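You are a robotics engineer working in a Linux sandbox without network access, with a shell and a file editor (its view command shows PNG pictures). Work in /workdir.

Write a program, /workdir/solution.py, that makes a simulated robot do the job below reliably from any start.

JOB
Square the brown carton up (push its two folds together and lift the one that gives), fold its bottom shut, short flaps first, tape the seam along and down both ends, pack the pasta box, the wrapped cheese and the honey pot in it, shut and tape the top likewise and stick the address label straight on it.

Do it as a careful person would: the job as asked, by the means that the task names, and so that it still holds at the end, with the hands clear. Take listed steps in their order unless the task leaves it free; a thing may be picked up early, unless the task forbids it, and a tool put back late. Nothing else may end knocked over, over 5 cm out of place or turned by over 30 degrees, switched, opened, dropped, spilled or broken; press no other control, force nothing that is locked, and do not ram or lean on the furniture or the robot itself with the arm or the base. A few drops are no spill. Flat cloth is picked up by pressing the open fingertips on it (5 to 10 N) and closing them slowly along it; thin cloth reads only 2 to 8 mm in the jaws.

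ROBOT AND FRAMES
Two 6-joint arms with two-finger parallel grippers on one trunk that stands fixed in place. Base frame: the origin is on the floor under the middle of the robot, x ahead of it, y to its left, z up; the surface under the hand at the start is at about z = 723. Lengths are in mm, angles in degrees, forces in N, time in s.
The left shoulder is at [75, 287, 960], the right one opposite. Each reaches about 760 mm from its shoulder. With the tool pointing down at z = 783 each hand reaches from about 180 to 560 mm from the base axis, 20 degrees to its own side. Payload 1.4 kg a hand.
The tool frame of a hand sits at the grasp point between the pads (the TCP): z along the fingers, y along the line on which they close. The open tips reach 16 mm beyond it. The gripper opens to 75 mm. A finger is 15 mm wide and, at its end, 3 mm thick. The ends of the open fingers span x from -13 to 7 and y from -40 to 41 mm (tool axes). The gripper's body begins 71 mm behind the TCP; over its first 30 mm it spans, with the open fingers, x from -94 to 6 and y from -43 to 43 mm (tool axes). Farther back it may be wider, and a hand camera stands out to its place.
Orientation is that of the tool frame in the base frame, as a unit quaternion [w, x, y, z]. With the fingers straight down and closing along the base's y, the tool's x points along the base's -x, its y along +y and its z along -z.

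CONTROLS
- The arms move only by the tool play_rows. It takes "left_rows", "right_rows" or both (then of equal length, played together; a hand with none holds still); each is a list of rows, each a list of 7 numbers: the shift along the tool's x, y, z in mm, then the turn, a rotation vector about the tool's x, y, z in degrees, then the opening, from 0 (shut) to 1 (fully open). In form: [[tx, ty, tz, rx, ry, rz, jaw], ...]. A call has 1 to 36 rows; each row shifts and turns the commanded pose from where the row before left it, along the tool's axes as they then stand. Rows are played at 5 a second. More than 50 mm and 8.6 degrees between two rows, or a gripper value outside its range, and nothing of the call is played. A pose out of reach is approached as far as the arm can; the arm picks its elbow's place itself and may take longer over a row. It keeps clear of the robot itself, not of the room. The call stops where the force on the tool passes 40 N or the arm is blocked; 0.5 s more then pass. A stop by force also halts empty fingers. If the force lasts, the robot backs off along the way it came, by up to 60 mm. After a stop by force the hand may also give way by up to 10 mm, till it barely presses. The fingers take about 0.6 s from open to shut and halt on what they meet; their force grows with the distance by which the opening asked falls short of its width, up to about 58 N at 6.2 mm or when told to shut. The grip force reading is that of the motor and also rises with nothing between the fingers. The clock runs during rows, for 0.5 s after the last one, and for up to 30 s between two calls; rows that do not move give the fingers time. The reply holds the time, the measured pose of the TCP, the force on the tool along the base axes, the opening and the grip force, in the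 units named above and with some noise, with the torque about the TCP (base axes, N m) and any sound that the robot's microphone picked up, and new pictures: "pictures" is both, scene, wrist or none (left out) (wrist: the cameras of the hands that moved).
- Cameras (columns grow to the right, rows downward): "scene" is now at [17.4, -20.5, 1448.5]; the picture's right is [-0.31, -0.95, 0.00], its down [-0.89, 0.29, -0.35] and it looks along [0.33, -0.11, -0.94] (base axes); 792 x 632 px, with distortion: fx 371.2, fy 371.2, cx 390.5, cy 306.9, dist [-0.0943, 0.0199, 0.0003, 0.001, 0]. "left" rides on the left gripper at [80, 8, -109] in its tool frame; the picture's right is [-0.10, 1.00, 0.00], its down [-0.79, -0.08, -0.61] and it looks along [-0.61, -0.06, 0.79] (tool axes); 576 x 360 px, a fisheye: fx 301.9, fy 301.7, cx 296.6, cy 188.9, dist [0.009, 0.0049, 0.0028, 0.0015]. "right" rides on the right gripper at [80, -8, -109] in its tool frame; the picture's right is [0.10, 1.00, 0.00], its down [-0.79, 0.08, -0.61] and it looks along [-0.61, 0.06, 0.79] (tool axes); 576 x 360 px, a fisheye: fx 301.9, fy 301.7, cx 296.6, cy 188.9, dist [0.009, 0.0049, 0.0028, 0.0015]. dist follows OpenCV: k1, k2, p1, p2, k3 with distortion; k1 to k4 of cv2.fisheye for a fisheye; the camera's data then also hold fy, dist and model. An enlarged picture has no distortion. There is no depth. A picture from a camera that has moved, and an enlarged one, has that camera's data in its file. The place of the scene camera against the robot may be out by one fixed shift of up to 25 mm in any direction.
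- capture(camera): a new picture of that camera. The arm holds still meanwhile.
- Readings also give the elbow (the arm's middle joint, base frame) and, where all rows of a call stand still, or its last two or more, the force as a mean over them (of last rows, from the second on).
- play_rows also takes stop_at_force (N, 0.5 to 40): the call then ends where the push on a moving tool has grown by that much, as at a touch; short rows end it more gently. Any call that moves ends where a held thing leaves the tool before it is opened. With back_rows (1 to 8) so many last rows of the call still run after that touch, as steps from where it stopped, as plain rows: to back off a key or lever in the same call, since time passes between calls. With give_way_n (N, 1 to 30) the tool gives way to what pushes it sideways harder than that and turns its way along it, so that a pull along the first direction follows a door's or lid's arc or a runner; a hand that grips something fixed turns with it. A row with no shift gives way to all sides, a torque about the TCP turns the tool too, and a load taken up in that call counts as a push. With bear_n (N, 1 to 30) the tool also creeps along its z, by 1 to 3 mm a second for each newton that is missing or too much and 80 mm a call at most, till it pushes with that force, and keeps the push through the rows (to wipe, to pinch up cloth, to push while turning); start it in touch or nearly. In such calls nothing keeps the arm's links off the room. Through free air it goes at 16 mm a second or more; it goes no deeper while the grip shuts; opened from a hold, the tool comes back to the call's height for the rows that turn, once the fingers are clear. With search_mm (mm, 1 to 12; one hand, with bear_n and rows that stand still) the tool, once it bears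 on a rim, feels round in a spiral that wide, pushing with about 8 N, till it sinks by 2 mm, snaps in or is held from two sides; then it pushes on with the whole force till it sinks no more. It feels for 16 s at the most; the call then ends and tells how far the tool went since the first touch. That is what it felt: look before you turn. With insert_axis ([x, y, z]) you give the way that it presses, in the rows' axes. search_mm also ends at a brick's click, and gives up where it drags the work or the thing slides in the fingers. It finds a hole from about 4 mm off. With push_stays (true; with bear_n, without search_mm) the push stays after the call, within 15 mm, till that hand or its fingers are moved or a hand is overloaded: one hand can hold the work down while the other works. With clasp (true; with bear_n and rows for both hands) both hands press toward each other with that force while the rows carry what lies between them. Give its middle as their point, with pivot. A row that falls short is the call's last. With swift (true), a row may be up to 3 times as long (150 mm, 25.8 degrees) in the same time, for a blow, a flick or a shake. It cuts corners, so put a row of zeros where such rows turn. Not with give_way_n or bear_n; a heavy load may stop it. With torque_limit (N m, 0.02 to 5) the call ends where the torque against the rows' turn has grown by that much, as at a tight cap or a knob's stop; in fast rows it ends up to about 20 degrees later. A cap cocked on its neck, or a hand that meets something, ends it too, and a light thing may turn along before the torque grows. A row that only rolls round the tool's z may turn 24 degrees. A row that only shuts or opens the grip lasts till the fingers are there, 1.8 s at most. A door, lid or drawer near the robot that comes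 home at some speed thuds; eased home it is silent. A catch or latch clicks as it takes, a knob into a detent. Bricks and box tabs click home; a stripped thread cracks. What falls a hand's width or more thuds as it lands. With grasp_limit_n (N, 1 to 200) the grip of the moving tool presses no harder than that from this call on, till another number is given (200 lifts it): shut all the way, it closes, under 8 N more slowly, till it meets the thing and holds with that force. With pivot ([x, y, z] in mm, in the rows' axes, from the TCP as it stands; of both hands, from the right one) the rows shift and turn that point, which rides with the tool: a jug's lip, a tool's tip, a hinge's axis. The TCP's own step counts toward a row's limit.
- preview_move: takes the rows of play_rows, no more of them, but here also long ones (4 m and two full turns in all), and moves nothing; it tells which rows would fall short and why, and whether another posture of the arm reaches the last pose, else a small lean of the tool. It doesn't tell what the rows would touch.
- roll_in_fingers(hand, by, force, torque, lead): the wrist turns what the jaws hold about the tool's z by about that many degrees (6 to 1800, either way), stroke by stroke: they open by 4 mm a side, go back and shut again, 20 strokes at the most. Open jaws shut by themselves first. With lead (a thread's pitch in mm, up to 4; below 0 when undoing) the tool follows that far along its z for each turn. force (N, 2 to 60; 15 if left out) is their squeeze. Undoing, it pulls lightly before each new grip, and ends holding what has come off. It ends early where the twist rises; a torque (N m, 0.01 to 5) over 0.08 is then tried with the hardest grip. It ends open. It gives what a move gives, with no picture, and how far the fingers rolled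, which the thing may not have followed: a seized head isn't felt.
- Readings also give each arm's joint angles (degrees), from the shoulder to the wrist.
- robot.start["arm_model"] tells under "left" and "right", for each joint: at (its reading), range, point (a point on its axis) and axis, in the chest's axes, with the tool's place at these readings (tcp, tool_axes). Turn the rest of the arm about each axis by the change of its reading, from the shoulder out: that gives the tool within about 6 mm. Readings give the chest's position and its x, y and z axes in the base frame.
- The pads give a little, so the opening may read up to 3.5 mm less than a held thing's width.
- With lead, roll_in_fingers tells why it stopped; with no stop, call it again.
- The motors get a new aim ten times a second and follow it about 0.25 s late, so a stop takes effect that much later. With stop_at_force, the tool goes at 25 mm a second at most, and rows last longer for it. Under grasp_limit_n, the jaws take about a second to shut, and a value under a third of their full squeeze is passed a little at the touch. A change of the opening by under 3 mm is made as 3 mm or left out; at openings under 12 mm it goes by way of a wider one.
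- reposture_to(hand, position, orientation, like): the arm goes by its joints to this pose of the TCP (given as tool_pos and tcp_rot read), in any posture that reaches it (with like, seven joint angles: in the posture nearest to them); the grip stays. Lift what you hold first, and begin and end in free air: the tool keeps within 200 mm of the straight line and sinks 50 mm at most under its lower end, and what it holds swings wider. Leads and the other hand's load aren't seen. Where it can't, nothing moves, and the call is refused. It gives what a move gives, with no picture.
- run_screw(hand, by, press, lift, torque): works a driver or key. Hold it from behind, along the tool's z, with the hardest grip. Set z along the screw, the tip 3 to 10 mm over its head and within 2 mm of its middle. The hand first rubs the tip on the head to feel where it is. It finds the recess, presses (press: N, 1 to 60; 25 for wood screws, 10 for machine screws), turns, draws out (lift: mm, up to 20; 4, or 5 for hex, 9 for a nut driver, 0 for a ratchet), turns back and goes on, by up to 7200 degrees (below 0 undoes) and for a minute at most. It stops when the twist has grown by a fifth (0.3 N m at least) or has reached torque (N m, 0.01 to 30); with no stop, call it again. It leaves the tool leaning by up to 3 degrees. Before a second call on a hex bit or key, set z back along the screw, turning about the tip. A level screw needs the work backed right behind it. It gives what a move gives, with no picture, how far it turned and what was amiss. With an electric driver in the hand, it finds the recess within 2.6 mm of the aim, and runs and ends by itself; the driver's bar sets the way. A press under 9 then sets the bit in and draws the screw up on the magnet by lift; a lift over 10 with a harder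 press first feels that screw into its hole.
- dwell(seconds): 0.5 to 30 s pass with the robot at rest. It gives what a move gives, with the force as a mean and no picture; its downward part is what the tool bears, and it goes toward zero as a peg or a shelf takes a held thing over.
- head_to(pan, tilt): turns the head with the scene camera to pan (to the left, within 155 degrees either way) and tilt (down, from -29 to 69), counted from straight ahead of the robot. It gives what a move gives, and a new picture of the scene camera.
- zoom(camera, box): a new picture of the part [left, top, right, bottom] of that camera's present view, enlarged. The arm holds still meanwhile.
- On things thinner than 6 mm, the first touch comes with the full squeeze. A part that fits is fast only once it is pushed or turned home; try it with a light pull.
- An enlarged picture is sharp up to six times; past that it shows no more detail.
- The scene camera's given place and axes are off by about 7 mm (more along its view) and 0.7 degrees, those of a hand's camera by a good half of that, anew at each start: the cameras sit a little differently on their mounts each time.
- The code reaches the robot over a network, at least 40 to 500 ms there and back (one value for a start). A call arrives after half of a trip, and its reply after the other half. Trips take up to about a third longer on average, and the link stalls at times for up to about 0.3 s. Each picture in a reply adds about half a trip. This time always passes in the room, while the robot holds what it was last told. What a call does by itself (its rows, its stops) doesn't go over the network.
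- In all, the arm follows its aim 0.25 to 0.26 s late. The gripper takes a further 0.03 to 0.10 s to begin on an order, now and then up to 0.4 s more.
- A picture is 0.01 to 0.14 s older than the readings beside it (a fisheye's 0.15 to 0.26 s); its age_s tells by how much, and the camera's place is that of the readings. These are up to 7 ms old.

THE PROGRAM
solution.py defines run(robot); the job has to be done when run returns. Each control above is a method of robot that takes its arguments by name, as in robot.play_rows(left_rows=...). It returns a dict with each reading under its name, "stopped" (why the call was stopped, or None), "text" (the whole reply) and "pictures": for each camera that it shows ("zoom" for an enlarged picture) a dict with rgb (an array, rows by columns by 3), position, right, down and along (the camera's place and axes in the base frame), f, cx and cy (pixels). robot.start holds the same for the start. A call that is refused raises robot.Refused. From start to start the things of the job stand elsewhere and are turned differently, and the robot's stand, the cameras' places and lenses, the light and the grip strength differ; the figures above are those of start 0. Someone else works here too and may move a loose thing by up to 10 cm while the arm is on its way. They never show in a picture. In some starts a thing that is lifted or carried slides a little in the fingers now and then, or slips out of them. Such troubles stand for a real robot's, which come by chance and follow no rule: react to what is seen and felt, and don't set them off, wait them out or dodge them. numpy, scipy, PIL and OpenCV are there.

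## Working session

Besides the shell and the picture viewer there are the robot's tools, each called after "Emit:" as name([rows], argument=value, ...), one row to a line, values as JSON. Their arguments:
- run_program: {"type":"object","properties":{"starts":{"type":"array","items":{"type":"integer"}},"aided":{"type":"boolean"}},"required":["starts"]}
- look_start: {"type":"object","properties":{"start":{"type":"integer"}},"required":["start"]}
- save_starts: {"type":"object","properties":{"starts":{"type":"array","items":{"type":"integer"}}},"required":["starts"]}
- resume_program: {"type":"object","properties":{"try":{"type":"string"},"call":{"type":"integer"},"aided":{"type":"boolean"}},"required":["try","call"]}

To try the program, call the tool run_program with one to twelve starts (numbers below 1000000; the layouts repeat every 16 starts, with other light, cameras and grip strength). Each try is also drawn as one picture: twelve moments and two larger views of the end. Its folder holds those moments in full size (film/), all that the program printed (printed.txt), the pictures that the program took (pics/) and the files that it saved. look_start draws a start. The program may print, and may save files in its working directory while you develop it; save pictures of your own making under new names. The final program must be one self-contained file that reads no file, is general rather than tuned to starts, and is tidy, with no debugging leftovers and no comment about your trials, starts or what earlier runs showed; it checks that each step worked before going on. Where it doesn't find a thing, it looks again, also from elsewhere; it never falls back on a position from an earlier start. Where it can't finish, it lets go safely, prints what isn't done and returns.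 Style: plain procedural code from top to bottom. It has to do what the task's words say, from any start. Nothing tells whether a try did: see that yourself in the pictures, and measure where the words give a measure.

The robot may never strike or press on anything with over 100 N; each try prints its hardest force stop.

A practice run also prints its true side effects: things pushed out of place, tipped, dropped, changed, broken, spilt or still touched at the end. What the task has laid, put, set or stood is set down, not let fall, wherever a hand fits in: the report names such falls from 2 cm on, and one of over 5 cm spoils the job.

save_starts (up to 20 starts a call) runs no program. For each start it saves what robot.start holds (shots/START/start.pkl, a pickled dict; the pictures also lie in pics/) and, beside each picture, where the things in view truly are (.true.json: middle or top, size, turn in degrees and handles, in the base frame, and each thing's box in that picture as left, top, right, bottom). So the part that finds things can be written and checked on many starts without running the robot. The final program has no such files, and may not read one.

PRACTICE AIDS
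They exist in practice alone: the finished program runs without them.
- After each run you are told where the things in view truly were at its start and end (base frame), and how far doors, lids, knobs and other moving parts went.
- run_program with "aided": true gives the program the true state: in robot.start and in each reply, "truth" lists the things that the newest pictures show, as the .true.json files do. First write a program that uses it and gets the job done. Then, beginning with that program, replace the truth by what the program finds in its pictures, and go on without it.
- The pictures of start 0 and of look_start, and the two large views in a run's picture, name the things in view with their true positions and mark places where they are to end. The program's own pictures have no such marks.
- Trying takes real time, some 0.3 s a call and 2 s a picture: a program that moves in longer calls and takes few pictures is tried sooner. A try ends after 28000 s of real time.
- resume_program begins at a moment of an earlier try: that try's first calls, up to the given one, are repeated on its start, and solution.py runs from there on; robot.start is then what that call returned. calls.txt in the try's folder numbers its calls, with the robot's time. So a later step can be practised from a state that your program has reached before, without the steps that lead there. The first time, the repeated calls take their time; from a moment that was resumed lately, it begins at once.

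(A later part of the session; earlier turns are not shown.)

Emit:
run_program(starts=[207,210,211,212,213,215,216,225,226,227,228,229], aided=false)

```text
start 207: the program ran to its end; ended at 1410 s after 511 calls; force stops 0; side effects: none; picture: runs/141_start207/film.png
truly, at the start (base frame, mm): brown carton middle [434.0, 109.0, 725.0], turned -98.0 degrees; pasta box middle [294.0, 333.0, 750.0], turned 56.0 degrees; brown carton inside top [389.0, 115.0, 806.0], turned -98.0 degrees; wrapped cheese middle [317.0, 467.0, 740.0], turned -90.0 degrees; honey pot middle [435.0, -445.0, 751.0], turned 113.0 degrees; address label middle [511.0, 359.0, 795.0], turned -82.0 degrees; brown carton back bottom flap middle [322.0, -37.0, 734.0], turned to 0.0 degrees (shut 90.0, open 0.0); brown carton back wall middle [412.0, -49.0, 734.0], turned to 178.0 degrees (shut 90.0, open 0.0); label feeder middle [537.0, 363.0, 757.0], turned -82.0 degrees; brown carton front bottom flap middle [343.0, 121.0, 725.0], turned to 0.0 degrees (shut 90.0, open 0.0); brown carton left bottom flap middle [352.0, 160.0, 731.0], turned to 0.0 degrees (shut 90.0, open 0.0); brown carton back top flap middle [503.0, -62.0, 734.0], turned to 0.0 degrees (shut 90.0, open 0.0); brown carton left wall middle [439.0, 149.0, 731.0], turned to 2.0 degrees (shut 90.0, open 0.0); brown carton front top flap middle [524.0, 97.0, 725.0], turned to 0.0 degrees (shut 90.0, open 0.0); red tape gun middle [429.0, -296.0, 749.0], turned -1.0 degrees; brown carton left top flap middle [526.0, 137.0, 731.0], turned to 0.0 degrees (shut 90.0, open 0.0)
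truly, at the end (base frame, mm): brown carton middle [482.0, 138.0, 775.0], turned 19.0 degrees; wrapped cheese middle [495.0, 78.0, 750.0], turned -161.0 degrees; address label middle [494.0, 99.0, 828.0], turned -72.0 degrees; red tape gun middle [430.0, -296.0, 749.0], turned -2.0 degrees; label feeder middle [537.0, 363.0, 757.0], turned -82.0 degrees
truly, parts that move: brown carton back bottom flap turns from 90 (shut) to 0 (open) degrees: 0 at the start, -4.5 to 90.6 on the way, 90 at the end; brown carton back wall turns from 90 (shut) to 0 (open) degrees: 178 at the start, 45 to 178 on the way, 88.6 at the end; brown carton front bottom flap turns from 90 (shut) to 0 (open) degrees: 0 at the start, 0 to 90.7 on the way, 90 at the end; brown carton left bottom flap turns from 90 (shut) to 0 (open) degrees: 0 at the start, -0.9 to 160.9 on the way, 89.7 at the end; brown carton back top flap turns from 90 (shut) to 0 (open) degrees: 0 at the start, -51.8 to 90.3 on the way, 90.1 at the end; brown carton left wall turns from 90 (shut) to 0 (open) degrees: 2 at the start, 2 to 135 on the way, 91.4 at the end; brown carton front top flap turns from 90 (shut) to 0 (open) degrees: 0 at the start, -50.6 to 90.5 on the way, 90.3 at the end; brown carton left top flap turns from 90 (shut) to 0 (open) degrees: 0 at the start, -3.7 to 163 on the way, 99.5 at the end
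The carton is packed, taped and labelled.

start 210: the program ran to its end; ended at 1327 s after 523 calls; force stops 0; side effects: none; picture: runs/141_start210/film.png
truly, at the start (base frame, mm): pasta box middle [483.0, 317.0, 750.0], turned 14.0 degrees; brown carton inside top [503.0, 112.0, 806.0], turned -116.0 degrees; wrapped cheese middle [380.0, 429.0, 740.0], turned -72.0 degrees; honey pot middle [539.0, -402.0, 751.0], turned 1.0 degrees; address label middle [729.0, 291.0, 795.0], turned -79.0 degrees; brown carton back bottom flap middle [392.0, -12.0, 734.0], turned to 0.0 degrees (shut 90.0, open 0.0); brown carton back wall middle [474.0, -52.0, 734.0], turned to 178.0 degrees (shut 90.0, open 0.0); brown carton left bottom flap middle [482.0, 166.0, 731.0], turned to 0.0 degrees (shut 90.0, open 0.0); brown carton front bottom flap middle [461.0, 132.0, 725.0], turned to 0.0 degrees (shut 90.0, open 0.0); brown carton left wall middle [561.0, 128.0, 731.0], turned to 2.0 degrees (shut 90.0, open 0.0); brown carton back top flap middle [556.0, -91.0, 734.0], turned to 0.0 degrees (shut 90.0, open 0.0); brown carton left top flap middle [639.0, 90.0, 731.0], turned to 0.0 degrees (shut 90.0, open 0.0); brown carton front top flap middle [626.0, 53.0, 725.0], turned to 0.0 degrees (shut 90.0, open 0.0); red tape gun middle [519.0, -293.0, 749.0], turned -1.0 degrees
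truly, at the end (base frame, mm): brown carton middle [491.0, 129.0, 775.0], turned 15.0 degrees; wrapped cheese middle [508.0, 70.0, 750.0], turned 14.0 degrees; address label middle [505.0, 88.0, 828.0], turned -77.0 degrees; red tape gun middle [522.0, -295.0, 749.0], turned -1.0 degrees
truly, parts that move: brown carton back bottom flap turns from 90 (shut) to 0 (open) degrees: 0 at the start, -4.5 to 90.6 on the way, 90 at the end; brown carton back wall turns from 90 (shut) to 0 (open) degrees: 178 at the start, 45 to 178 on the way, 91.5 at the end; brown carton left bottom flap turns from 90 (shut) to 0 (open) degrees: 0 at the start, 0 to 162.3 on the way, 89.7 at the end; brown carton front bottom flap turns from 90 (shut) to 0 (open) degrees: 0 at the start, 0 to 90.7 on the way, 90 at the end; brown carton left wall turns from 90 (shut) to 0 (open) degrees: 2 at the start, 2 to 135 on the way, 88.5 at the end; brown carton back top flap turns from 90 (shut) to 0 (open) degrees: 0 at the start, -48.9 to 90.3 on the way, 90.2 at the end; brown carton left top flap turns from 90 (shut) to 0 (open) degrees: 0 at the start, -2.3 to 160.3 on the way, 97.8 at the end; brown carton front top flap turns from 90 (shut) to 0 (open) degrees: 0 at the start, -53.5 to 90.6 on the way, 90.3 at the end
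The carton is packed, taped and labelled.

start 211: the program ran to its end; ended at 1622 s after 520 calls; force stops 0; side effects: none; picture: runs/141_start211/film.png
truly, at the start (base frame, mm): pasta box middle [572.0, 415.0, 750.0], turned 106.0 degrees; brown carton inside top [463.0, 145.0, 806.0], turned -100.0 degrees; wrapped cheese middle [368.0, 443.0, 740.0], turned 52.0 degrees; honey pot middle [415.0, -390.0, 751.0], turned -172.0 degrees; address label middle [760.0, 305.0, 795.0], turned -84.0 degrees; brown carton back bottom flap middle [388.0, -4.0, 734.0], turned to 0.0 degrees (shut 90.0, open 0.0); brown carton left bottom flap middle [428.0, 192.0, 731.0], turned to 0.0 degrees (shut 90.0, open 0.0); brown carton front bottom flap middle [417.0, 153.0, 725.0], turned to 0.0 degrees (shut 90.0, open 0.0); brown carton back wall middle [478.0, -21.0, 734.0], turned to 178.0 degrees (shut 90.0, open 0.0); brown carton left wall middle [514.0, 176.0, 731.0], turned to 2.0 degrees (shut 90.0, open 0.0); brown carton left top flap middle [600.0, 161.0, 731.0], turned to 0.0 degrees (shut 90.0, open 0.0); brown carton back top flap middle [568.0, -37.0, 734.0], turned to 0.0 degrees (shut 90.0, open 0.0); brown carton front top flap middle [596.0, 120.0, 725.0], turned to 0.0 degrees (shut 90.0, open 0.0); red tape gun middle [524.0, -251.0, 749.0], turned -4.0 degrees
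truly, at the end (base frame, mm): brown carton middle [489.0, 138.0, 775.0], turned 15.0 degrees; wrapped cheese middle [503.0, 81.0, 750.0], turned 15.0 degrees; address label middle [501.0, 99.0, 828.0], turned -76.0 degrees; red tape gun middle [525.0, -251.0, 749.0], turned -5.0 degrees
truly, parts that move: brown carton back bottom flap turns from 90 (shut) to 0 (open) degrees: 0 at the start, -5 to 90.6 on the way, 90 at the end; brown carton left bottom flap turns from 90 (shut) to 0 (open) degrees: 0 at the start, 0 to 161.7 on the way, 89.7 at the end; brown carton front bottom flap turns from 90 (shut) to 0 (open) degrees: 0 at the start, 0 to 90.7 on the way, 90 at the end; brown carton back wall turns from 90 (shut) to 0 (open) degrees: 178 at the start, 45 to 178 on the way, 91.6 at the end; brown carton left wall turns from 90 (shut) to 0 (open) degrees: 2 at the start, 2 to 135 on the way, 88.4 at the end; brown carton left top flap turns from 90 (shut) to 0 (open) degrees: 0 at the start, -2.1 to 163.9 on the way, 100.1 at the end; brown carton back top flap turns from 90 (shut) to 0 (open) degrees: 0 at the start, -50.3 to 90.3 on the way, 90 at the end; brown carton front top flap turns from 90 (shut) to 0 (open) degrees: 0 at the start, -49.6 to 90.7 on the way, 90.3 at the end
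The carton is packed, taped and labelled.

start 212: the program ran to its end; ended at 1308 s after 499 calls; force stops 0; side effects: none; picture: runs/141_start212/film.png
truly, at the start (base frame, mm): pasta box middle [370.0, 260.0, 750.0], turned -82.0 degrees; brown carton inside top [337.0, -29.0, 806.0], turned -99.0 degrees; wrapped cheese middle [320.0, 405.0, 740.0], turned -13.0 degrees; honey pot middle [408.0, -543.0, 751.0], turned -33.0 degrees; address label middle [562.0, 274.0, 795.0], turned -70.0 degrees; brown carton back bottom flap middle [267.0, -180.0, 734.0], turned to 0.0 degrees (shut 90.0, open 0.0); brown carton back wall middle [357.0, -194.0, 734.0], turned to 178.0 degrees (shut 90.0, open 0.0); brown carton front bottom flap middle [291.0, -22.0, 725.0], turned to 0.0 degrees (shut 90.0, open 0.0); brown carton left bottom flap middle [301.0, 17.0, 731.0], turned to 0.0 degrees (shut 90.0, open 0.0); brown carton left wall middle [387.0, 4.0, 731.0], turned to 2.0 degrees (shut 90.0, open 0.0); brown carton back top flap middle [447.0, -208.0, 734.0], turned to 0.0 degrees (shut 90.0, open 0.0); brown carton front top flap middle [471.0, -50.0, 725.0], turned to 0.0 degrees (shut 90.0, open 0.0); brown carton left top flap middle [474.0, -9.0, 731.0], turned to 0.0 degrees (shut 90.0, open 0.0); red tape gun middle [398.0, -394.0, 749.0], turned 9.0 degrees; label feeder middle [586.0, 283.0, 757.0], turned -70.0 degrees
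truly, at the end (base frame, mm): brown carton middle [490.0, 79.0, 775.0], turned 12.0 degrees; wrapped cheese middle [502.0, 22.0, 750.0], turned 11.0 degrees; address label middle [501.0, 42.0, 828.0], turned -79.0 degrees; red tape gun middle [401.0, -396.0, 749.0], turned 8.0 degrees; label feeder middle [586.0, 283.0, 757.0], turned -70.0 degrees
truly, parts that move: brown carton back bottom flap turns from 90 (shut) to 0 (open) degrees: 0 at the start, -3 to 90.7 on the way, 90 at the end; brown carton back wall turns from 90 (shut) to 0 (open) degrees: 178 at the start, 45 to 178 on the way, 90.7 at the end; brown carton front bottom flap turns from 90 (shut) to 0 (open) degrees: 0 at the start, -0.6 to 90.9 on the way, 90 at the end; brown carton left bottom flap turns from 90 (shut) to 0 (open) degrees: 0 at the start, 0 to 163.2 on the way, 89.7 at the end; brown carton left wall turns from 90 (shut) to 0 (open) degrees: 2 at the start, 2 to 135 on the way, 89.3 at the end; brown carton back top flap turns from 90 (shut) to 0 (open) degrees: 0 at the start, -48.8 to 90.3 on the way, 90.1 at the end; brown carton front top flap turns from 90 (shut) to 0 (open) degrees: 0 at the start, -50.5 to 90.7 on the way, 90.3 at the end; brown carton left top flap turns from 90 (shut) to 0 (open) degrees: 0 at the start, -0.8 to 162 on the way, 98.8 at the end
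The carton is packed, taped and labelled.

start 213: the program ran to its end; ended at 1624 s after 547 calls; force stops 1, the hardest at 40 N; side effects: none; picture: runs/141_start213/film.png
truly, at the start (base frame, mm): brown carton middle [347.0, 25.0, 725.0], turned -69.0 degrees; pasta box middle [386.0, 385.0, 750.0], turned -60.0 degrees; brown carton inside top [306.0, 9.0, 806.0], turned -69.0 degrees; wrapped cheese middle [281.0, 316.0, 740.0], turned -72.0 degrees; honey pot middle [280.0, -481.0, 751.0], turned 53.0 degrees; address label middle [569.0, 311.0, 795.0], turned -81.0 degrees; brown carton back bottom flap middle [321.0, -157.0, 734.0], turned to 0.0 degrees (shut 90.0, open 0.0); brown carton back wall middle [406.0, -124.0, 734.0], turned to 178.0 degrees (shut 90.0, open 0.0); brown carton front bottom flap middle [262.0, -8.0, 725.0], turned to 0.0 degrees (shut 90.0, open 0.0); brown carton left bottom flap middle [251.0, 30.0, 731.0], turned to 0.0 degrees (shut 90.0, open 0.0); brown carton left wall middle [333.0, 62.0, 731.0], turned to 2.0 degrees (shut 90.0, open 0.0); brown carton back top flap middle [491.0, -91.0, 734.0], turned to 0.0 degrees (shut 90.0, open 0.0); brown carton front top flap middle [432.0, 58.0, 725.0], turned to 0.0 degrees (shut 90.0, open 0.0); brown carton left top flap middle [414.0, 94.0, 731.0], turned to 0.0 degrees (shut 90.0, open 0.0); red tape gun middle [411.0, -343.0, 749.0], turned -4.0 degrees; label feeder middle [595.0, 315.0, 757.0], turned -81.0 degrees
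truly, at the end (base frame, mm): brown carton middle [487.0, 136.0, 775.0], turned 15.0 degrees; wrapped cheese middle [511.0, 80.0, 750.0], turned 15.0 degrees; address label middle [500.0, 97.0, 828.0], turned -75.0 degrees; red tape gun middle [414.0, -343.0, 749.0], turned -4.0 degrees; label feeder middle [595.0, 315.0, 757.0], turned -81.0 degrees
truly, parts that move: brown carton back bottom flap turns from 90 (shut) to 0 (open) degrees: 0 at the start, -6.3 to 90.6 on the way, 90 at the end; brown carton back wall turns from 90 (shut) to 0 (open) degrees: 178 at the start, 45 to 178 on the way, 92.4 at the end; brown carton front bottom flap turns from 90 (shut) to 0 (open) degrees: 0 at the start, 0 to 90.6 on the way, 90 at the end; brown carton left bottom flap turns from 90 (shut) to 0 (open) degrees: 0 at the start, -1.2 to 161 on the way, 89.7 at the end; brown carton left wall turns from 90 (shut) to 0 (open) degrees: 2 at the start, 2 to 135 on the way, 87.6 at the end; brown carton back top flap turns from 90 (shut) to 0 (open) degrees: 0 at the start, -50.3 to 90.3 on the way, 90.1 at the end; brown carton front top flap turns from 90 (shut) to 0 (open) degrees: 0 at the start, -51.4 to 90.5 on the way, 90.3 at the end; brown carton left top flap turns from 90 (shut) to 0 (open) degrees: 0 at the start, -1.8 to 164.2 on the way, 99.8 at the end
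Trouble while taping its top: stopped in row 14 (left hand): the force on the tool passed its limit at 40 N (the readings are from after the stop); the commanded pose is now the measured one.
The carton is packed, taped and labelled.

start 215: the program ran to its end; ended at 1291 s after 508 calls; force stops 0; side effects: none; picture: runs/141_start215/film.png
truly, at the start (base frame, mm): brown carton middle [317.0, 16.0, 725.0], turned -84.0 degrees; pasta box middle [403.0, 271.0, 750.0], turned 16.0 degrees; brown carton inside top [273.0, 11.0, 806.0], turned -84.0 degrees; wrapped cheese middle [271.0, 323.0, 740.0], turned -164.0 degrees; honey pot middle [339.0, -452.0, 751.0], turned 59.0 degrees; address label middle [564.0, 333.0, 795.0], turned -112.0 degrees; brown carton front bottom flap middle [226.0, 6.0, 725.0], turned to 0.0 degrees (shut 90.0, open 0.0); brown carton back bottom flap middle [243.0, -153.0, 734.0], turned to 0.0 degrees (shut 90.0, open 0.0); brown carton left bottom flap middle [226.0, 47.0, 731.0], turned to 0.0 degrees (shut 90.0, open 0.0); brown carton back wall middle [334.0, -143.0, 734.0], turned to 178.0 degrees (shut 90.0, open 0.0); brown carton left wall middle [313.0, 56.0, 731.0], turned to 2.0 degrees (shut 90.0, open 0.0); brown carton front top flap middle [408.0, 26.0, 725.0], turned to 0.0 degrees (shut 90.0, open 0.0); brown carton left top flap middle [400.0, 65.0, 731.0], turned to 0.0 degrees (shut 90.0, open 0.0); brown carton back top flap middle [425.0, -133.0, 734.0], turned to 0.0 degrees (shut 90.0, open 0.0); red tape gun middle [409.0, -320.0, 749.0], turned 0.0 degrees
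truly, at the end (base frame, mm): brown carton middle [497.0, 138.0, 775.0], turned 15.0 degrees; wrapped cheese middle [510.0, 80.0, 750.0], turned -165.0 degrees; address label middle [510.0, 95.0, 828.0], turned -75.0 degrees; red tape gun middle [411.0, -322.0, 749.0], turned 0.0 degrees; label feeder middle [588.0, 324.0, 757.0], turned -112.0 degrees
truly, parts that move: brown carton front bottom flap turns from 90 (shut) to 0 (open) degrees: 0 at the start, -0.7 to 90.9 on the way, 90 at the end; brown carton back bottom flap turns from 90 (shut) to 0 (open) degrees: 0 at the start, -4.4 to 91 on the way, 90 at the end; brown carton left bottom flap turns from 90 (shut) to 0 (open) degrees: 0 at the start, 0 to 163 on the way, 89.7 at the end; brown carton back wall turns from 90 (shut) to 0 (open) degrees: 178 at the start, 45 to 178 on the way, 90.6 at the end; brown carton left wall turns from 90 (shut) to 0 (open) degrees: 2 at the start, 2 to 135 on the way, 89.4 at the end; brown carton front top flap turns from 90 (shut) to 0 (open) degrees: 0 at the start, -51.3 to 90.7 on the way, 90.3 at the end; brown carton left top flap turns from 90 (shut) to 0 (open) degrees: 0 at the start, 0 to 163.2 on the way, 99.6 at the end; brown carton back top flap turns from 90 (shut) to 0 (open) degrees: 0 at the start, -48.5 to 90.3 on the way, 90.1 at the end
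The carton is packed, taped and labelled.

start 216: the program ran to its end; ended at 1437 s after 509 calls; force stops 0; side effects: none; picture: runs/141_start216/film.png
truly, at the start (base frame, mm): pasta box middle [392.0, 477.0, 750.0], turned -6.0 degrees; brown carton inside top [460.0, 115.0, 806.0], turned -90.0 degrees; wrapped cheese middle [414.0, 325.0, 740.0], turned -175.0 degrees; honey pot middle [376.0, -453.0, 751.0], turned 50.0 degrees; address label middle [630.0, 350.0, 795.0], turned -90.0 degrees; brown carton left bottom flap middle [418.0, 155.0, 731.0], turned to 0.0 degrees (shut 90.0, open 0.0); brown carton back bottom flap middle [414.0, -45.0, 734.0], turned to 0.0 degrees (shut 90.0, open 0.0); brown carton front bottom flap middle [414.0, 115.0, 725.0], turned to 0.0 degrees (shut 90.0, open 0.0); brown carton left wall middle [505.0, 155.0, 731.0], turned to 2.0 degrees (shut 90.0, open 0.0); brown carton back wall middle [505.0, -45.0, 734.0], turned to 178.0 degrees (shut 90.0, open 0.0); brown carton left top flap middle [592.0, 155.0, 731.0], turned to 0.0 degrees (shut 90.0, open 0.0); brown carton front top flap middle [596.0, 115.0, 725.0], turned to 0.0 degrees (shut 90.0, open 0.0); brown carton back top flap middle [596.0, -45.0, 734.0], turned to 0.0 degrees (shut 90.0, open 0.0); red tape gun middle [508.0, -270.0, 749.0], turned 0.0 degrees; label feeder middle [656.0, 350.0, 757.0], turned -90.0 degrees
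truly, at the end (base frame, mm): brown carton middle [477.0, 139.0, 775.0], turned 19.0 degrees; wrapped cheese middle [494.0, 79.0, 750.0], turned -160.0 degrees; address label middle [491.0, 99.0, 828.0], turned -70.0 degrees; red tape gun middle [512.0, -271.0, 749.0], turned 0.0 degrees
truly, parts that move: brown carton left bottom flap turns from 90 (shut) to 0 (open) degrees: 0 at the start, 0 to 161.4 on the way, 89.7 at the end; brown carton back bottom flap turns from 90 (shut) to 0 (open) degrees: 0 at the start, -5.7 to 90.6 on the way, 90 at the end; brown carton front bottom flap turns from 90 (shut) to 0 (open) degrees: 0 at the start, 0 to 90.8 on the way, 90 at the end; brown carton left wall turns from 90 (shut) to 0 (open) degrees: 2 at the start, 2 to 135 on the way, 91.1 at the end; brown carton back wall turns from 90 (shut) to 0 (open) degrees: 178 at the start, 45 to 178 on the way, 88.9 at the end; brown carton left top flap turns from 90 (shut) to 0 (open) degrees: 0 at the start, -2 to 157 on the way, 95.6 at the end; brown carton front top flap turns from 90 (shut) to 0 (open) degrees: 0 at the start, -52.7 to 90.6 on the way, 90.3 at the end; brown carton back top flap turns from 90 (shut) to 0 (open) degrees: 0 at the start, -51.3 to 90.3 on the way, 90.1 at the end
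The carton is packed, taped and labelled.

start 225: the program ran to its end; ended at 1417 s after 525 calls; force stops 1, the hardest at 40 N; side effects: none; picture: runs/141_start225/film.png
truly, at the start (base frame, mm): brown carton middle [347.0, -33.0, 725.0], turned -71.0 degrees; pasta box middle [466.0, 378.0, 750.0], turned -25.0 degrees; brown carton inside top [305.0, -48.0, 806.0], turned -71.0 degrees; wrapped cheese middle [313.0, 285.0, 740.0], turned -74.0 degrees; honey pot middle [277.0, -519.0, 751.0], turned 102.0 degrees; address label middle [634.0, 184.0, 795.0], turned -87.0 degrees; brown carton back bottom flap middle [314.0, -214.0, 734.0], turned to 0.0 degrees (shut 90.0, open 0.0); brown carton back wall middle [400.0, -184.0, 734.0], turned to 178.0 degrees (shut 90.0, open 0.0); brown carton front bottom flap middle [261.0, -63.0, 725.0], turned to 0.0 degrees (shut 90.0, open 0.0); brown carton left bottom flap middle [251.0, -24.0, 731.0], turned to 0.0 degrees (shut 90.0, open 0.0); brown carton left wall middle [334.0, 5.0, 731.0], turned to 2.0 degrees (shut 90.0, open 0.0); brown carton back top flap middle [486.0, -154.0, 734.0], turned to 0.0 degrees (shut 90.0, open 0.0); brown carton front top flap middle [433.0, -3.0, 725.0], turned to 0.0 degrees (shut 90.0, open 0.0); brown carton left top flap middle [416.0, 34.0, 731.0], turned to 0.0 degrees (shut 90.0, open 0.0); red tape gun middle [406.0, -376.0, 749.0], turned 0.0 degrees
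truly, at the end (base frame, mm): brown carton middle [487.0, 85.0, 775.0], turned 15.0 degrees; wrapped cheese middle [500.0, 26.0, 750.0], turned 15.0 degrees; address label middle [494.0, 44.0, 828.0], turned -78.0 degrees; red tape gun middle [408.0, -378.0, 749.0], turned -1.0 degrees
truly, parts that move: brown carton back bottom flap turns from 90 (shut) to 0 (open) degrees: 0 at the start, -5.7 to 90.6 on the way, 90 at the end; brown carton back wall turns from 90 (shut) to 0 (open) degrees: 178 at the start, 45 to 178 on the way, 88.6 at the end; brown carton front bottom flap turns from 90 (shut) to 0 (open) degrees: 0 at the start, -1.7 to 90.7 on the way, 90 at the end; brown carton left bottom flap turns from 90 (shut) to 0 (open) degrees: 0 at the start, 0 to 161.1 on the way, 89.7 at the end; brown carton left wall turns from 90 (shut) to 0 (open) degrees: 2 at the start, 2 to 135 on the way, 91.4 at the end; brown carton back top flap turns from 90 (shut) to 0 (open) degrees: 0 at the start, -50.3 to 90.4 on the way, 90.2 at the end; brown carton front top flap turns from 90 (shut) to 0 (open) degrees: 0 at the start, -50.4 to 90.5 on the way, 90.3 at the end; brown carton left top flap turns from 90 (shut) to 0 (open) degrees: 0 at the start, -2.5 to 159.8 on the way, 97.4 at the end
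Trouble while squaring the carton up: stopped in row 8 (left hand): the force on the tool passed its limit at 40 N (the readings are from after the stop); the commanded pose is now the measured one.
The carton is packed, taped and labelled.

start 226: the program ran to its end; ended at 1387 s after 513 calls; force stops 0; side effects: none; picture: runs/141_start226/film.png
truly, at the start (base frame, mm): pasta box middle [483.0, 317.0, 750.0], turned 14.0 degrees; brown carton inside top [503.0, 112.0, 806.0], turned -116.0 degrees; wrapped cheese middle [380.0, 429.0, 740.0], turned -72.0 degrees; honey pot middle [539.0, -402.0, 751.0], turned 1.0 degrees; address label middle [729.0, 291.0, 795.0], turned -79.0 degrees; brown carton back bottom flap middle [392.0, -12.0, 734.0], turned to 0.0 degrees (shut 90.0, open 0.0); brown carton right bottom flap middle [378.0, -50.0, 728.0], turned to -0.0 degrees (shut 90.0, open 0.0); brown carton left bottom flap middle [482.0, 166.0, 731.0], turned to 0.0 degrees (shut 90.0, open 0.0); brown carton front bottom flap middle [461.0, 132.0, 725.0], turned to 0.0 degrees (shut 90.0, open 0.0); brown carton back wall middle [474.0, -52.0, 734.0], turned to 178.0 degrees (shut 90.0, open 0.0); brown carton left wall middle [561.0, 128.0, 731.0], turned to 2.0 degrees (shut 90.0, open 0.0); brown carton back top flap middle [556.0, -91.0, 734.0], turned to 0.0 degrees (shut 90.0, open 0.0); brown carton left top flap middle [639.0, 90.0, 731.0], turned to 0.0 degrees (shut 90.0, open 0.0); brown carton front top flap middle [626.0, 53.0, 725.0], turned to 0.0 degrees (shut 90.0, open 0.0); red tape gun middle [519.0, -293.0, 749.0], turned -1.0 degrees
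truly, at the end (base frame, mm): brown carton middle [487.0, 127.0, 775.0], turned 16.0 degrees; wrapped cheese middle [500.0, 66.0, 750.0], turned 16.0 degrees; address label middle [499.0, 86.0, 828.0], turned -75.0 degrees; red tape gun middle [520.0, -293.0, 749.0], turned -1.0 degrees
truly, parts that move: brown carton back bottom flap turns from 90 (shut) to 0 (open) degrees: 0 at the start, -4.8 to 90.9 on the way, 90 at the end; brown carton right bottom flap turns from 90 (shut) to 0 (open) degrees: -0 at the start, -0 to 162.8 on the way, 89.7 at the end; brown carton left bottom flap turns from 90 (shut) to 0 (open) degrees: 0 at the start, 0 to 161.8 on the way, 89.7 at the end; brown carton front bottom flap turns from 90 (shut) to 0 (open) degrees: 0 at the start, 0 to 90.9 on the way, 90 at the end; brown carton back wall turns from 90 (shut) to 0 (open) degrees: 178 at the start, 45 to 178 on the way, 90 at the end; brown carton left wall turns from 90 (shut) to 0 (open) degrees: 2 at the start, 2 to 135 on the way, 90 at the end; brown carton back top flap turns from 90 (shut) to 0 (open) degrees: 0 at the start, -49.9 to 90.3 on the way, 90.2 at the end; brown carton left top flap turns from 90 (shut) to 0 (open) degrees: 0 at the start, -4.7 to 163.1 on the way, 99.5 at the end
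The carton is packed, taped and labelled.

start 227: the program ran to its end; ended at 1409 s after 519 calls; force stops 0; side effects: none; picture: runs/141_start227/film.png
truly, at the start (base frame, mm): pasta box middle [571.0, 416.0, 750.0], turned 106.0 degrees; brown carton inside top [462.0, 145.0, 806.0], turned -100.0 degrees; wrapped cheese middle [368.0, 443.0, 740.0], turned 52.0 degrees; honey pot middle [415.0, -389.0, 751.0], turned -172.0 degrees; address label middle [760.0, 306.0, 795.0], turned -84.0 degrees; brown carton left bottom flap middle [428.0, 192.0, 731.0], turned to 0.0 degrees (shut 90.0, open 0.0); brown carton back bottom flap middle [388.0, -4.0, 734.0], turned to 0.0 degrees (shut 90.0, open 0.0); brown carton front bottom flap middle [417.0, 153.0, 725.0], turned to 0.0 degrees (shut 90.0, open 0.0); brown carton back wall middle [478.0, -20.0, 734.0], turned to 178.0 degrees (shut 90.0, open 0.0); brown carton left wall middle [514.0, 176.0, 731.0], turned to 2.0 degrees (shut 90.0, open 0.0); brown carton left top flap middle [600.0, 161.0, 731.0], turned to 0.0 degrees (shut 90.0, open 0.0); brown carton back top flap middle [568.0, -37.0, 734.0], turned to 0.0 degrees (shut 90.0, open 0.0); brown carton front top flap middle [596.0, 121.0, 725.0], turned to 0.0 degrees (shut 90.0, open 0.0); red tape gun middle [524.0, -251.0, 749.0], turned -4.0 degrees
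truly, at the end (base frame, mm): brown carton middle [498.0, 143.0, 775.0], turned 17.0 degrees; wrapped cheese middle [513.0, 86.0, 750.0], turned 17.0 degrees; address label middle [511.0, 105.0, 828.0], turned -74.0 degrees; red tape gun middle [529.0, -253.0, 749.0], turned -5.0 degrees
truly, parts that move: brown carton left bottom flap turns from 90 (shut) to 0 (open) degrees: 0 at the start, 0 to 164 on the way, 89.7 at the end; brown carton back bottom flap turns from 90 (shut) to 0 (open) degrees: 0 at the start, -5.1 to 90.6 on the way, 90 at the end; brown carton front bottom flap turns from 90 (shut) to 0 (open) degrees: 0 at the start, 0 to 90.8 on the way, 90 at the end; brown carton back wall turns from 90 (shut) to 0 (open) degrees: 178 at the start, 45 to 178 on the way, 91.5 at the end; brown carton left wall turns from 90 (shut) to 0 (open) degrees: 2 at the start, 2 to 135 on the way, 88.5 at the end; brown carton left top flap turns from 90 (shut) to 0 (open) degrees: 0 at the start, -3.5 to 164.4 on the way, 100.4 at the end; brown carton back top flap turns from 90 (shut) to 0 (open) degrees: 0 at the start, -50.8 to 90.3 on the way, 90.1 at the end; brown carton front top flap turns from 90 (shut) to 0 (open) degrees: 0 at the start, -47.9 to 90.7 on the way, 90.3 at the end
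The carton is packed, taped and labelled.

start 228: the program ran to its end; ended at 695 s after 247 calls; force stops 0; side effects: none; picture: runs/141_start228/film.png
truly, at the start (base frame, mm): brown carton middle [381.0, -36.0, 725.0], turned -99.0 degrees; pasta box middle [370.0, 260.0, 750.0], turned -82.0 degrees; brown carton inside top [337.0, -29.0, 806.0], turned -99.0 degrees; wrapped cheese middle [320.0, 405.0, 740.0], turned -13.0 degrees; honey pot middle [408.0, -543.0, 751.0], turned -33.0 degrees; address label middle [562.0, 274.0, 795.0], turned -70.0 degrees; brown carton back bottom flap middle [267.0, -180.0, 734.0], turned to 0.0 degrees (shut 90.0, open 0.0); brown carton back wall middle [357.0, -194.0, 734.0], turned to 178.0 degrees (shut 90.0, open 0.0); brown carton front bottom flap middle [291.0, -22.0, 725.0], turned to 0.0 degrees (shut 90.0, open 0.0); brown carton left bottom flap middle [301.0, 17.0, 731.0], turned to 0.0 degrees (shut 90.0, open 0.0); brown carton left wall middle [387.0, 4.0, 731.0], turned to 2.0 degrees (shut 90.0, open 0.0); brown carton back top flap middle [447.0, -208.0, 734.0], turned to 0.0 degrees (shut 90.0, open 0.0); brown carton front top flap middle [471.0, -50.0, 725.0], turned to 0.0 degrees (shut 90.0, open 0.0); brown carton left top flap middle [474.0, -9.0, 731.0], turned to 0.0 degrees (shut 90.0, open 0.0); red tape gun middle [398.0, -394.0, 749.0], turned 9.0 degrees; label feeder middle [586.0, 283.0, 757.0], turned -70.0 degrees
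truly, at the end (base frame, mm): brown carton middle [384.0, 55.0, 854.0], turned -171.0 degrees; pasta box middle [370.0, 260.0, 750.0], turned -82.0 degrees; brown carton inside top [397.0, -26.0, 899.0], turned -171.0 degrees; wrapped cheese middle [320.0, 405.0, 740.0], turned -13.0 degrees; honey pot middle [408.0, -543.0, 751.0], turned -33.0 degrees; address label middle [562.0, 274.0, 795.0], turned -70.0 degrees; label feeder middle [586.0, 283.0, 757.0], turned -70.0 degrees; brown carton back wall middle [404.0, -108.0, 854.0], turned to 92.4 degrees (shut 90.0, open 0.0)
truly, parts that move: brown carton back bottom flap turns from 90 (shut) to 0 (open) degrees: 0 at the start, -4.6 to 90.5 on the way, 53.5 at the end; brown carton back wall turns from 90 (shut) to 0 (open) degrees: 178 at the start, 45 to 178 on the way, 92.4 at the end; brown carton front bottom flap turns from 90 (shut) to 0 (open) degrees: 0 at the start, -1.5 to 90.5 on the way, 53.4 at the end; brown carton left bottom flap turns from 90 (shut) to 0 (open) degrees: 0 at the start, 0 to 160.5 on the way, 97.8 at the end; brown carton left wall turns from 90 (shut) to 0 (open) degrees: 2 at the start, 2 to 135 on the way, 87.6 at the end; brown carton back top flap turns from 90 (shut) to 0 (open) degrees: 0 at the start, 0 to 4.5 on the way, 2.6 at the end; brown carton front top flap turns from 90 (shut) to 0 (open) degrees: 0 at the start, -3.5 to 4.4 on the way, -0.2 at the end; brown carton left top flap turns from 90 (shut) to 0 (open) degrees: 0 at the start, 0 to 0.3 on the way, 0.3 at the end
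Trouble while taping its bottom: the right hand has lost its hold.
Trouble while taping its bottom: the tape gun is not to be seen.
Trouble while taping its bottom: the tape gun is not to be seen.
Trouble while taping its bottom: the tape gun is not to be seen.
Trouble while taping its bottom: the tape gun is not to be seen.
Not done: taping its bottom, turning it over, packing it, folding its top shut, taping its top, sticking the label on.

start 229: the program ran to its end; ended at 1492 s after 537 calls; force stops 0; side effects: none; picture: runs/141_start229/film.png
truly, at the start (base frame, mm): brown carton middle [347.0, 25.0, 725.0], turned -69.0 degrees; pasta box middle [386.0, 385.0, 750.0], turned -60.0 degrees; brown carton inside top [306.0, 9.0, 806.0], turned -69.0 degrees; wrapped cheese middle [281.0, 316.0, 740.0], turned -72.0 degrees; honey pot middle [280.0, -481.0, 751.0], turned 53.0 degrees; address label middle [569.0, 311.0, 795.0], turned -81.0 degrees; brown carton front bottom flap middle [262.0, -8.0, 725.0], turned to 0.0 degrees (shut 90.0, open 0.0); brown carton left bottom flap middle [251.0, 30.0, 731.0], turned to 0.0 degrees (shut 90.0, open 0.0); brown carton left wall middle [333.0, 62.0, 731.0], turned to 2.0 degrees (shut 90.0, open 0.0); brown carton back bottom flap middle [321.0, -157.0, 734.0], turned to 0.0 degrees (shut 90.0, open 0.0); brown carton back wall middle [406.0, -124.0, 734.0], turned to 178.0 degrees (shut 90.0, open 0.0); brown carton left top flap middle [414.0, 94.0, 731.0], turned to 0.0 degrees (shut 90.0, open 0.0); brown carton front top flap middle [432.0, 58.0, 725.0], turned to 0.0 degrees (shut 90.0, open 0.0); brown carton back top flap middle [491.0, -91.0, 734.0], turned to 0.0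 degrees (shut 90.0, open 0.0); red tape gun middle [411.0, -343.0, 749.0], turned -4.0 degrees
truly, at the end (base frame, mm): brown carton middle [489.0, 136.0, 775.0], turned 17.0 degrees; wrapped cheese middle [506.0, 79.0, 750.0], turned 17.0 degrees; address label middle [504.0, 96.0, 828.0], turned -74.0 degrees; red tape gun middle [412.0, -344.0, 749.0], turned -4.0 degrees; label feeder middle [595.0, 315.0, 757.0], turned -81.0 degrees
truly, parts that move: brown carton front bottom flap turns from 90 (shut) to 0 (open) degrees: 0 at the start, 0 to 90.9 on the way, 90 at the end; brown carton left bottom flap turns from 90 (shut) to 0 (open) degrees: 0 at the start, -0.9 to 162.8 on the way, 89.7 at the end; brown carton left wall turns from 90 (shut) to 0 (open) degrees: 2 at the start, 2 to 135 on the way, 90.3 at the end; brown carton back bottom flap turns from 90 (shut) to 0 (open) degrees: 0 at the start, -4.1 to 90.9 on the way, 90 at the end; brown carton back wall turns from 90 (shut) to 0 (open) degrees: 178 at the start, 45 to 178 on the way, 89.7 at the end; brown carton left top flap turns from 90 (shut) to 0 (open) degrees: 0 at the start, -2.5 to 159.2 on the way, 97 at the end; brown carton front top flap turns from 90 (shut) to 0 (open) degrees: 0 at the start, -53.1 to 90.7 on the way, 90.2 at the end; brown carton back top flap turns from 90 (shut) to 0 (open) degrees: 0 at the start, -51.2 to 90.3 on the way, 90 at the end
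The carton is packed, taped and labelled.
```

```bash
cd /workdir; python3 dev/ends.py 141; tail -60 runs/141_start228/calls.txt | tr '\n' ';'; ls runs/141_start228/pics/*.png | tail -45 | xargs -n1 basename | tr '\n' ' '; ls runs/141_start228/film
```

```text
188 560.8 s zoom;189 565.4 s zoom;190 569.6 s zoom;191 570.1 s zoom;192 571.9 s head_to;193 572.2 s zoom;194 581.0 s zoom;195 581.6 s zoom;196 583.5 s head_to;197 583.8 s zoom;198 588.8 s zoom;199 589.3 s zoom;200 591.4 s head_to;201 593.3 s play_rows;202 595.0 s play_rows;203 595.3 s zoom;204 600.2 s zoom;205 604.1 s zoom;206 604.6 s zoom;207 606.5 s head_to;208 606.8 s zoom;209 614.5 s zoom;210 615.0 s zoom;211 616.9 s head_to;212 617.2 s zoom;213 621.8 s zoom;214 622.4 s zoom;215 624.5 s head_to;216 626.4 s play_rows;217 628.2 s play_rows;218 628.5 s zoom;219 632.8 s zoom;220 636.4 s zoom;221 636.9 s zoom;222 638.7 s head_to;223 639.1 s zoom;224 646.5 s zoom;225 647.0 s zoom;226 648.8 s head_to;227 649.3 s zoom;228 654.0 s zoom;229 654.5 s zoom;230 656.7 s head_to;231 658.6 s play_rows;232 660.4 s play_rows;233 660.6 s zoom;234 665.1 s zoom;235 669.1 s zoom;236 669.8 s zoom;237 671.7 s head_to;238 672.0 s zoom;239 680.1 s zoom;240 680.6 s zoom;241 682.5 s head_to;242 682.9 s zoom;243 688.4 s zoom;244 688.9 s zoom;245 691.0 s head_to;246 692.9 s play_rows;247 694.6 s play_rows;232_zoom.png 233_scene.png 234_zoom.png 235_zoom.png 236_zoom.png 237_scene.png 240_zoom.png 241_zoom.png 242_zoom.png 243_zoom.png 244_scene.png 245_zoom.png 246_zoom.png 247_zoom.png 248_scene.png 249_zoom.png 250_zoom.png 251_zoom.png 252_scene.png 255_zoom.png 256_zoom.png 257_zoom.png 258_zoom.png 259_scene.png 260_zoom.png 261_zoom.png 262_zoom.png 263_scene.png 264_zoom.png 265_zoom.png 266_zoom.png 267_scene.png 270_zoom.png 271_zoom.png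 272_zoom.png 273_zoom.png 274_scene.png 275_zoom.png 276_zoom.png 277_zoom.png 278_scene.png 279_zoom.png 280_zoom.png 281_zoom.png 282_scene.png 00_0s.png
01_35s.png
02_68s.png
03_116s.png
04_152s.png
05_238s.png
06_326s.png
07_480s.png
08_572s.png
09_639s.png
10_672s.png
11_695s.png
```

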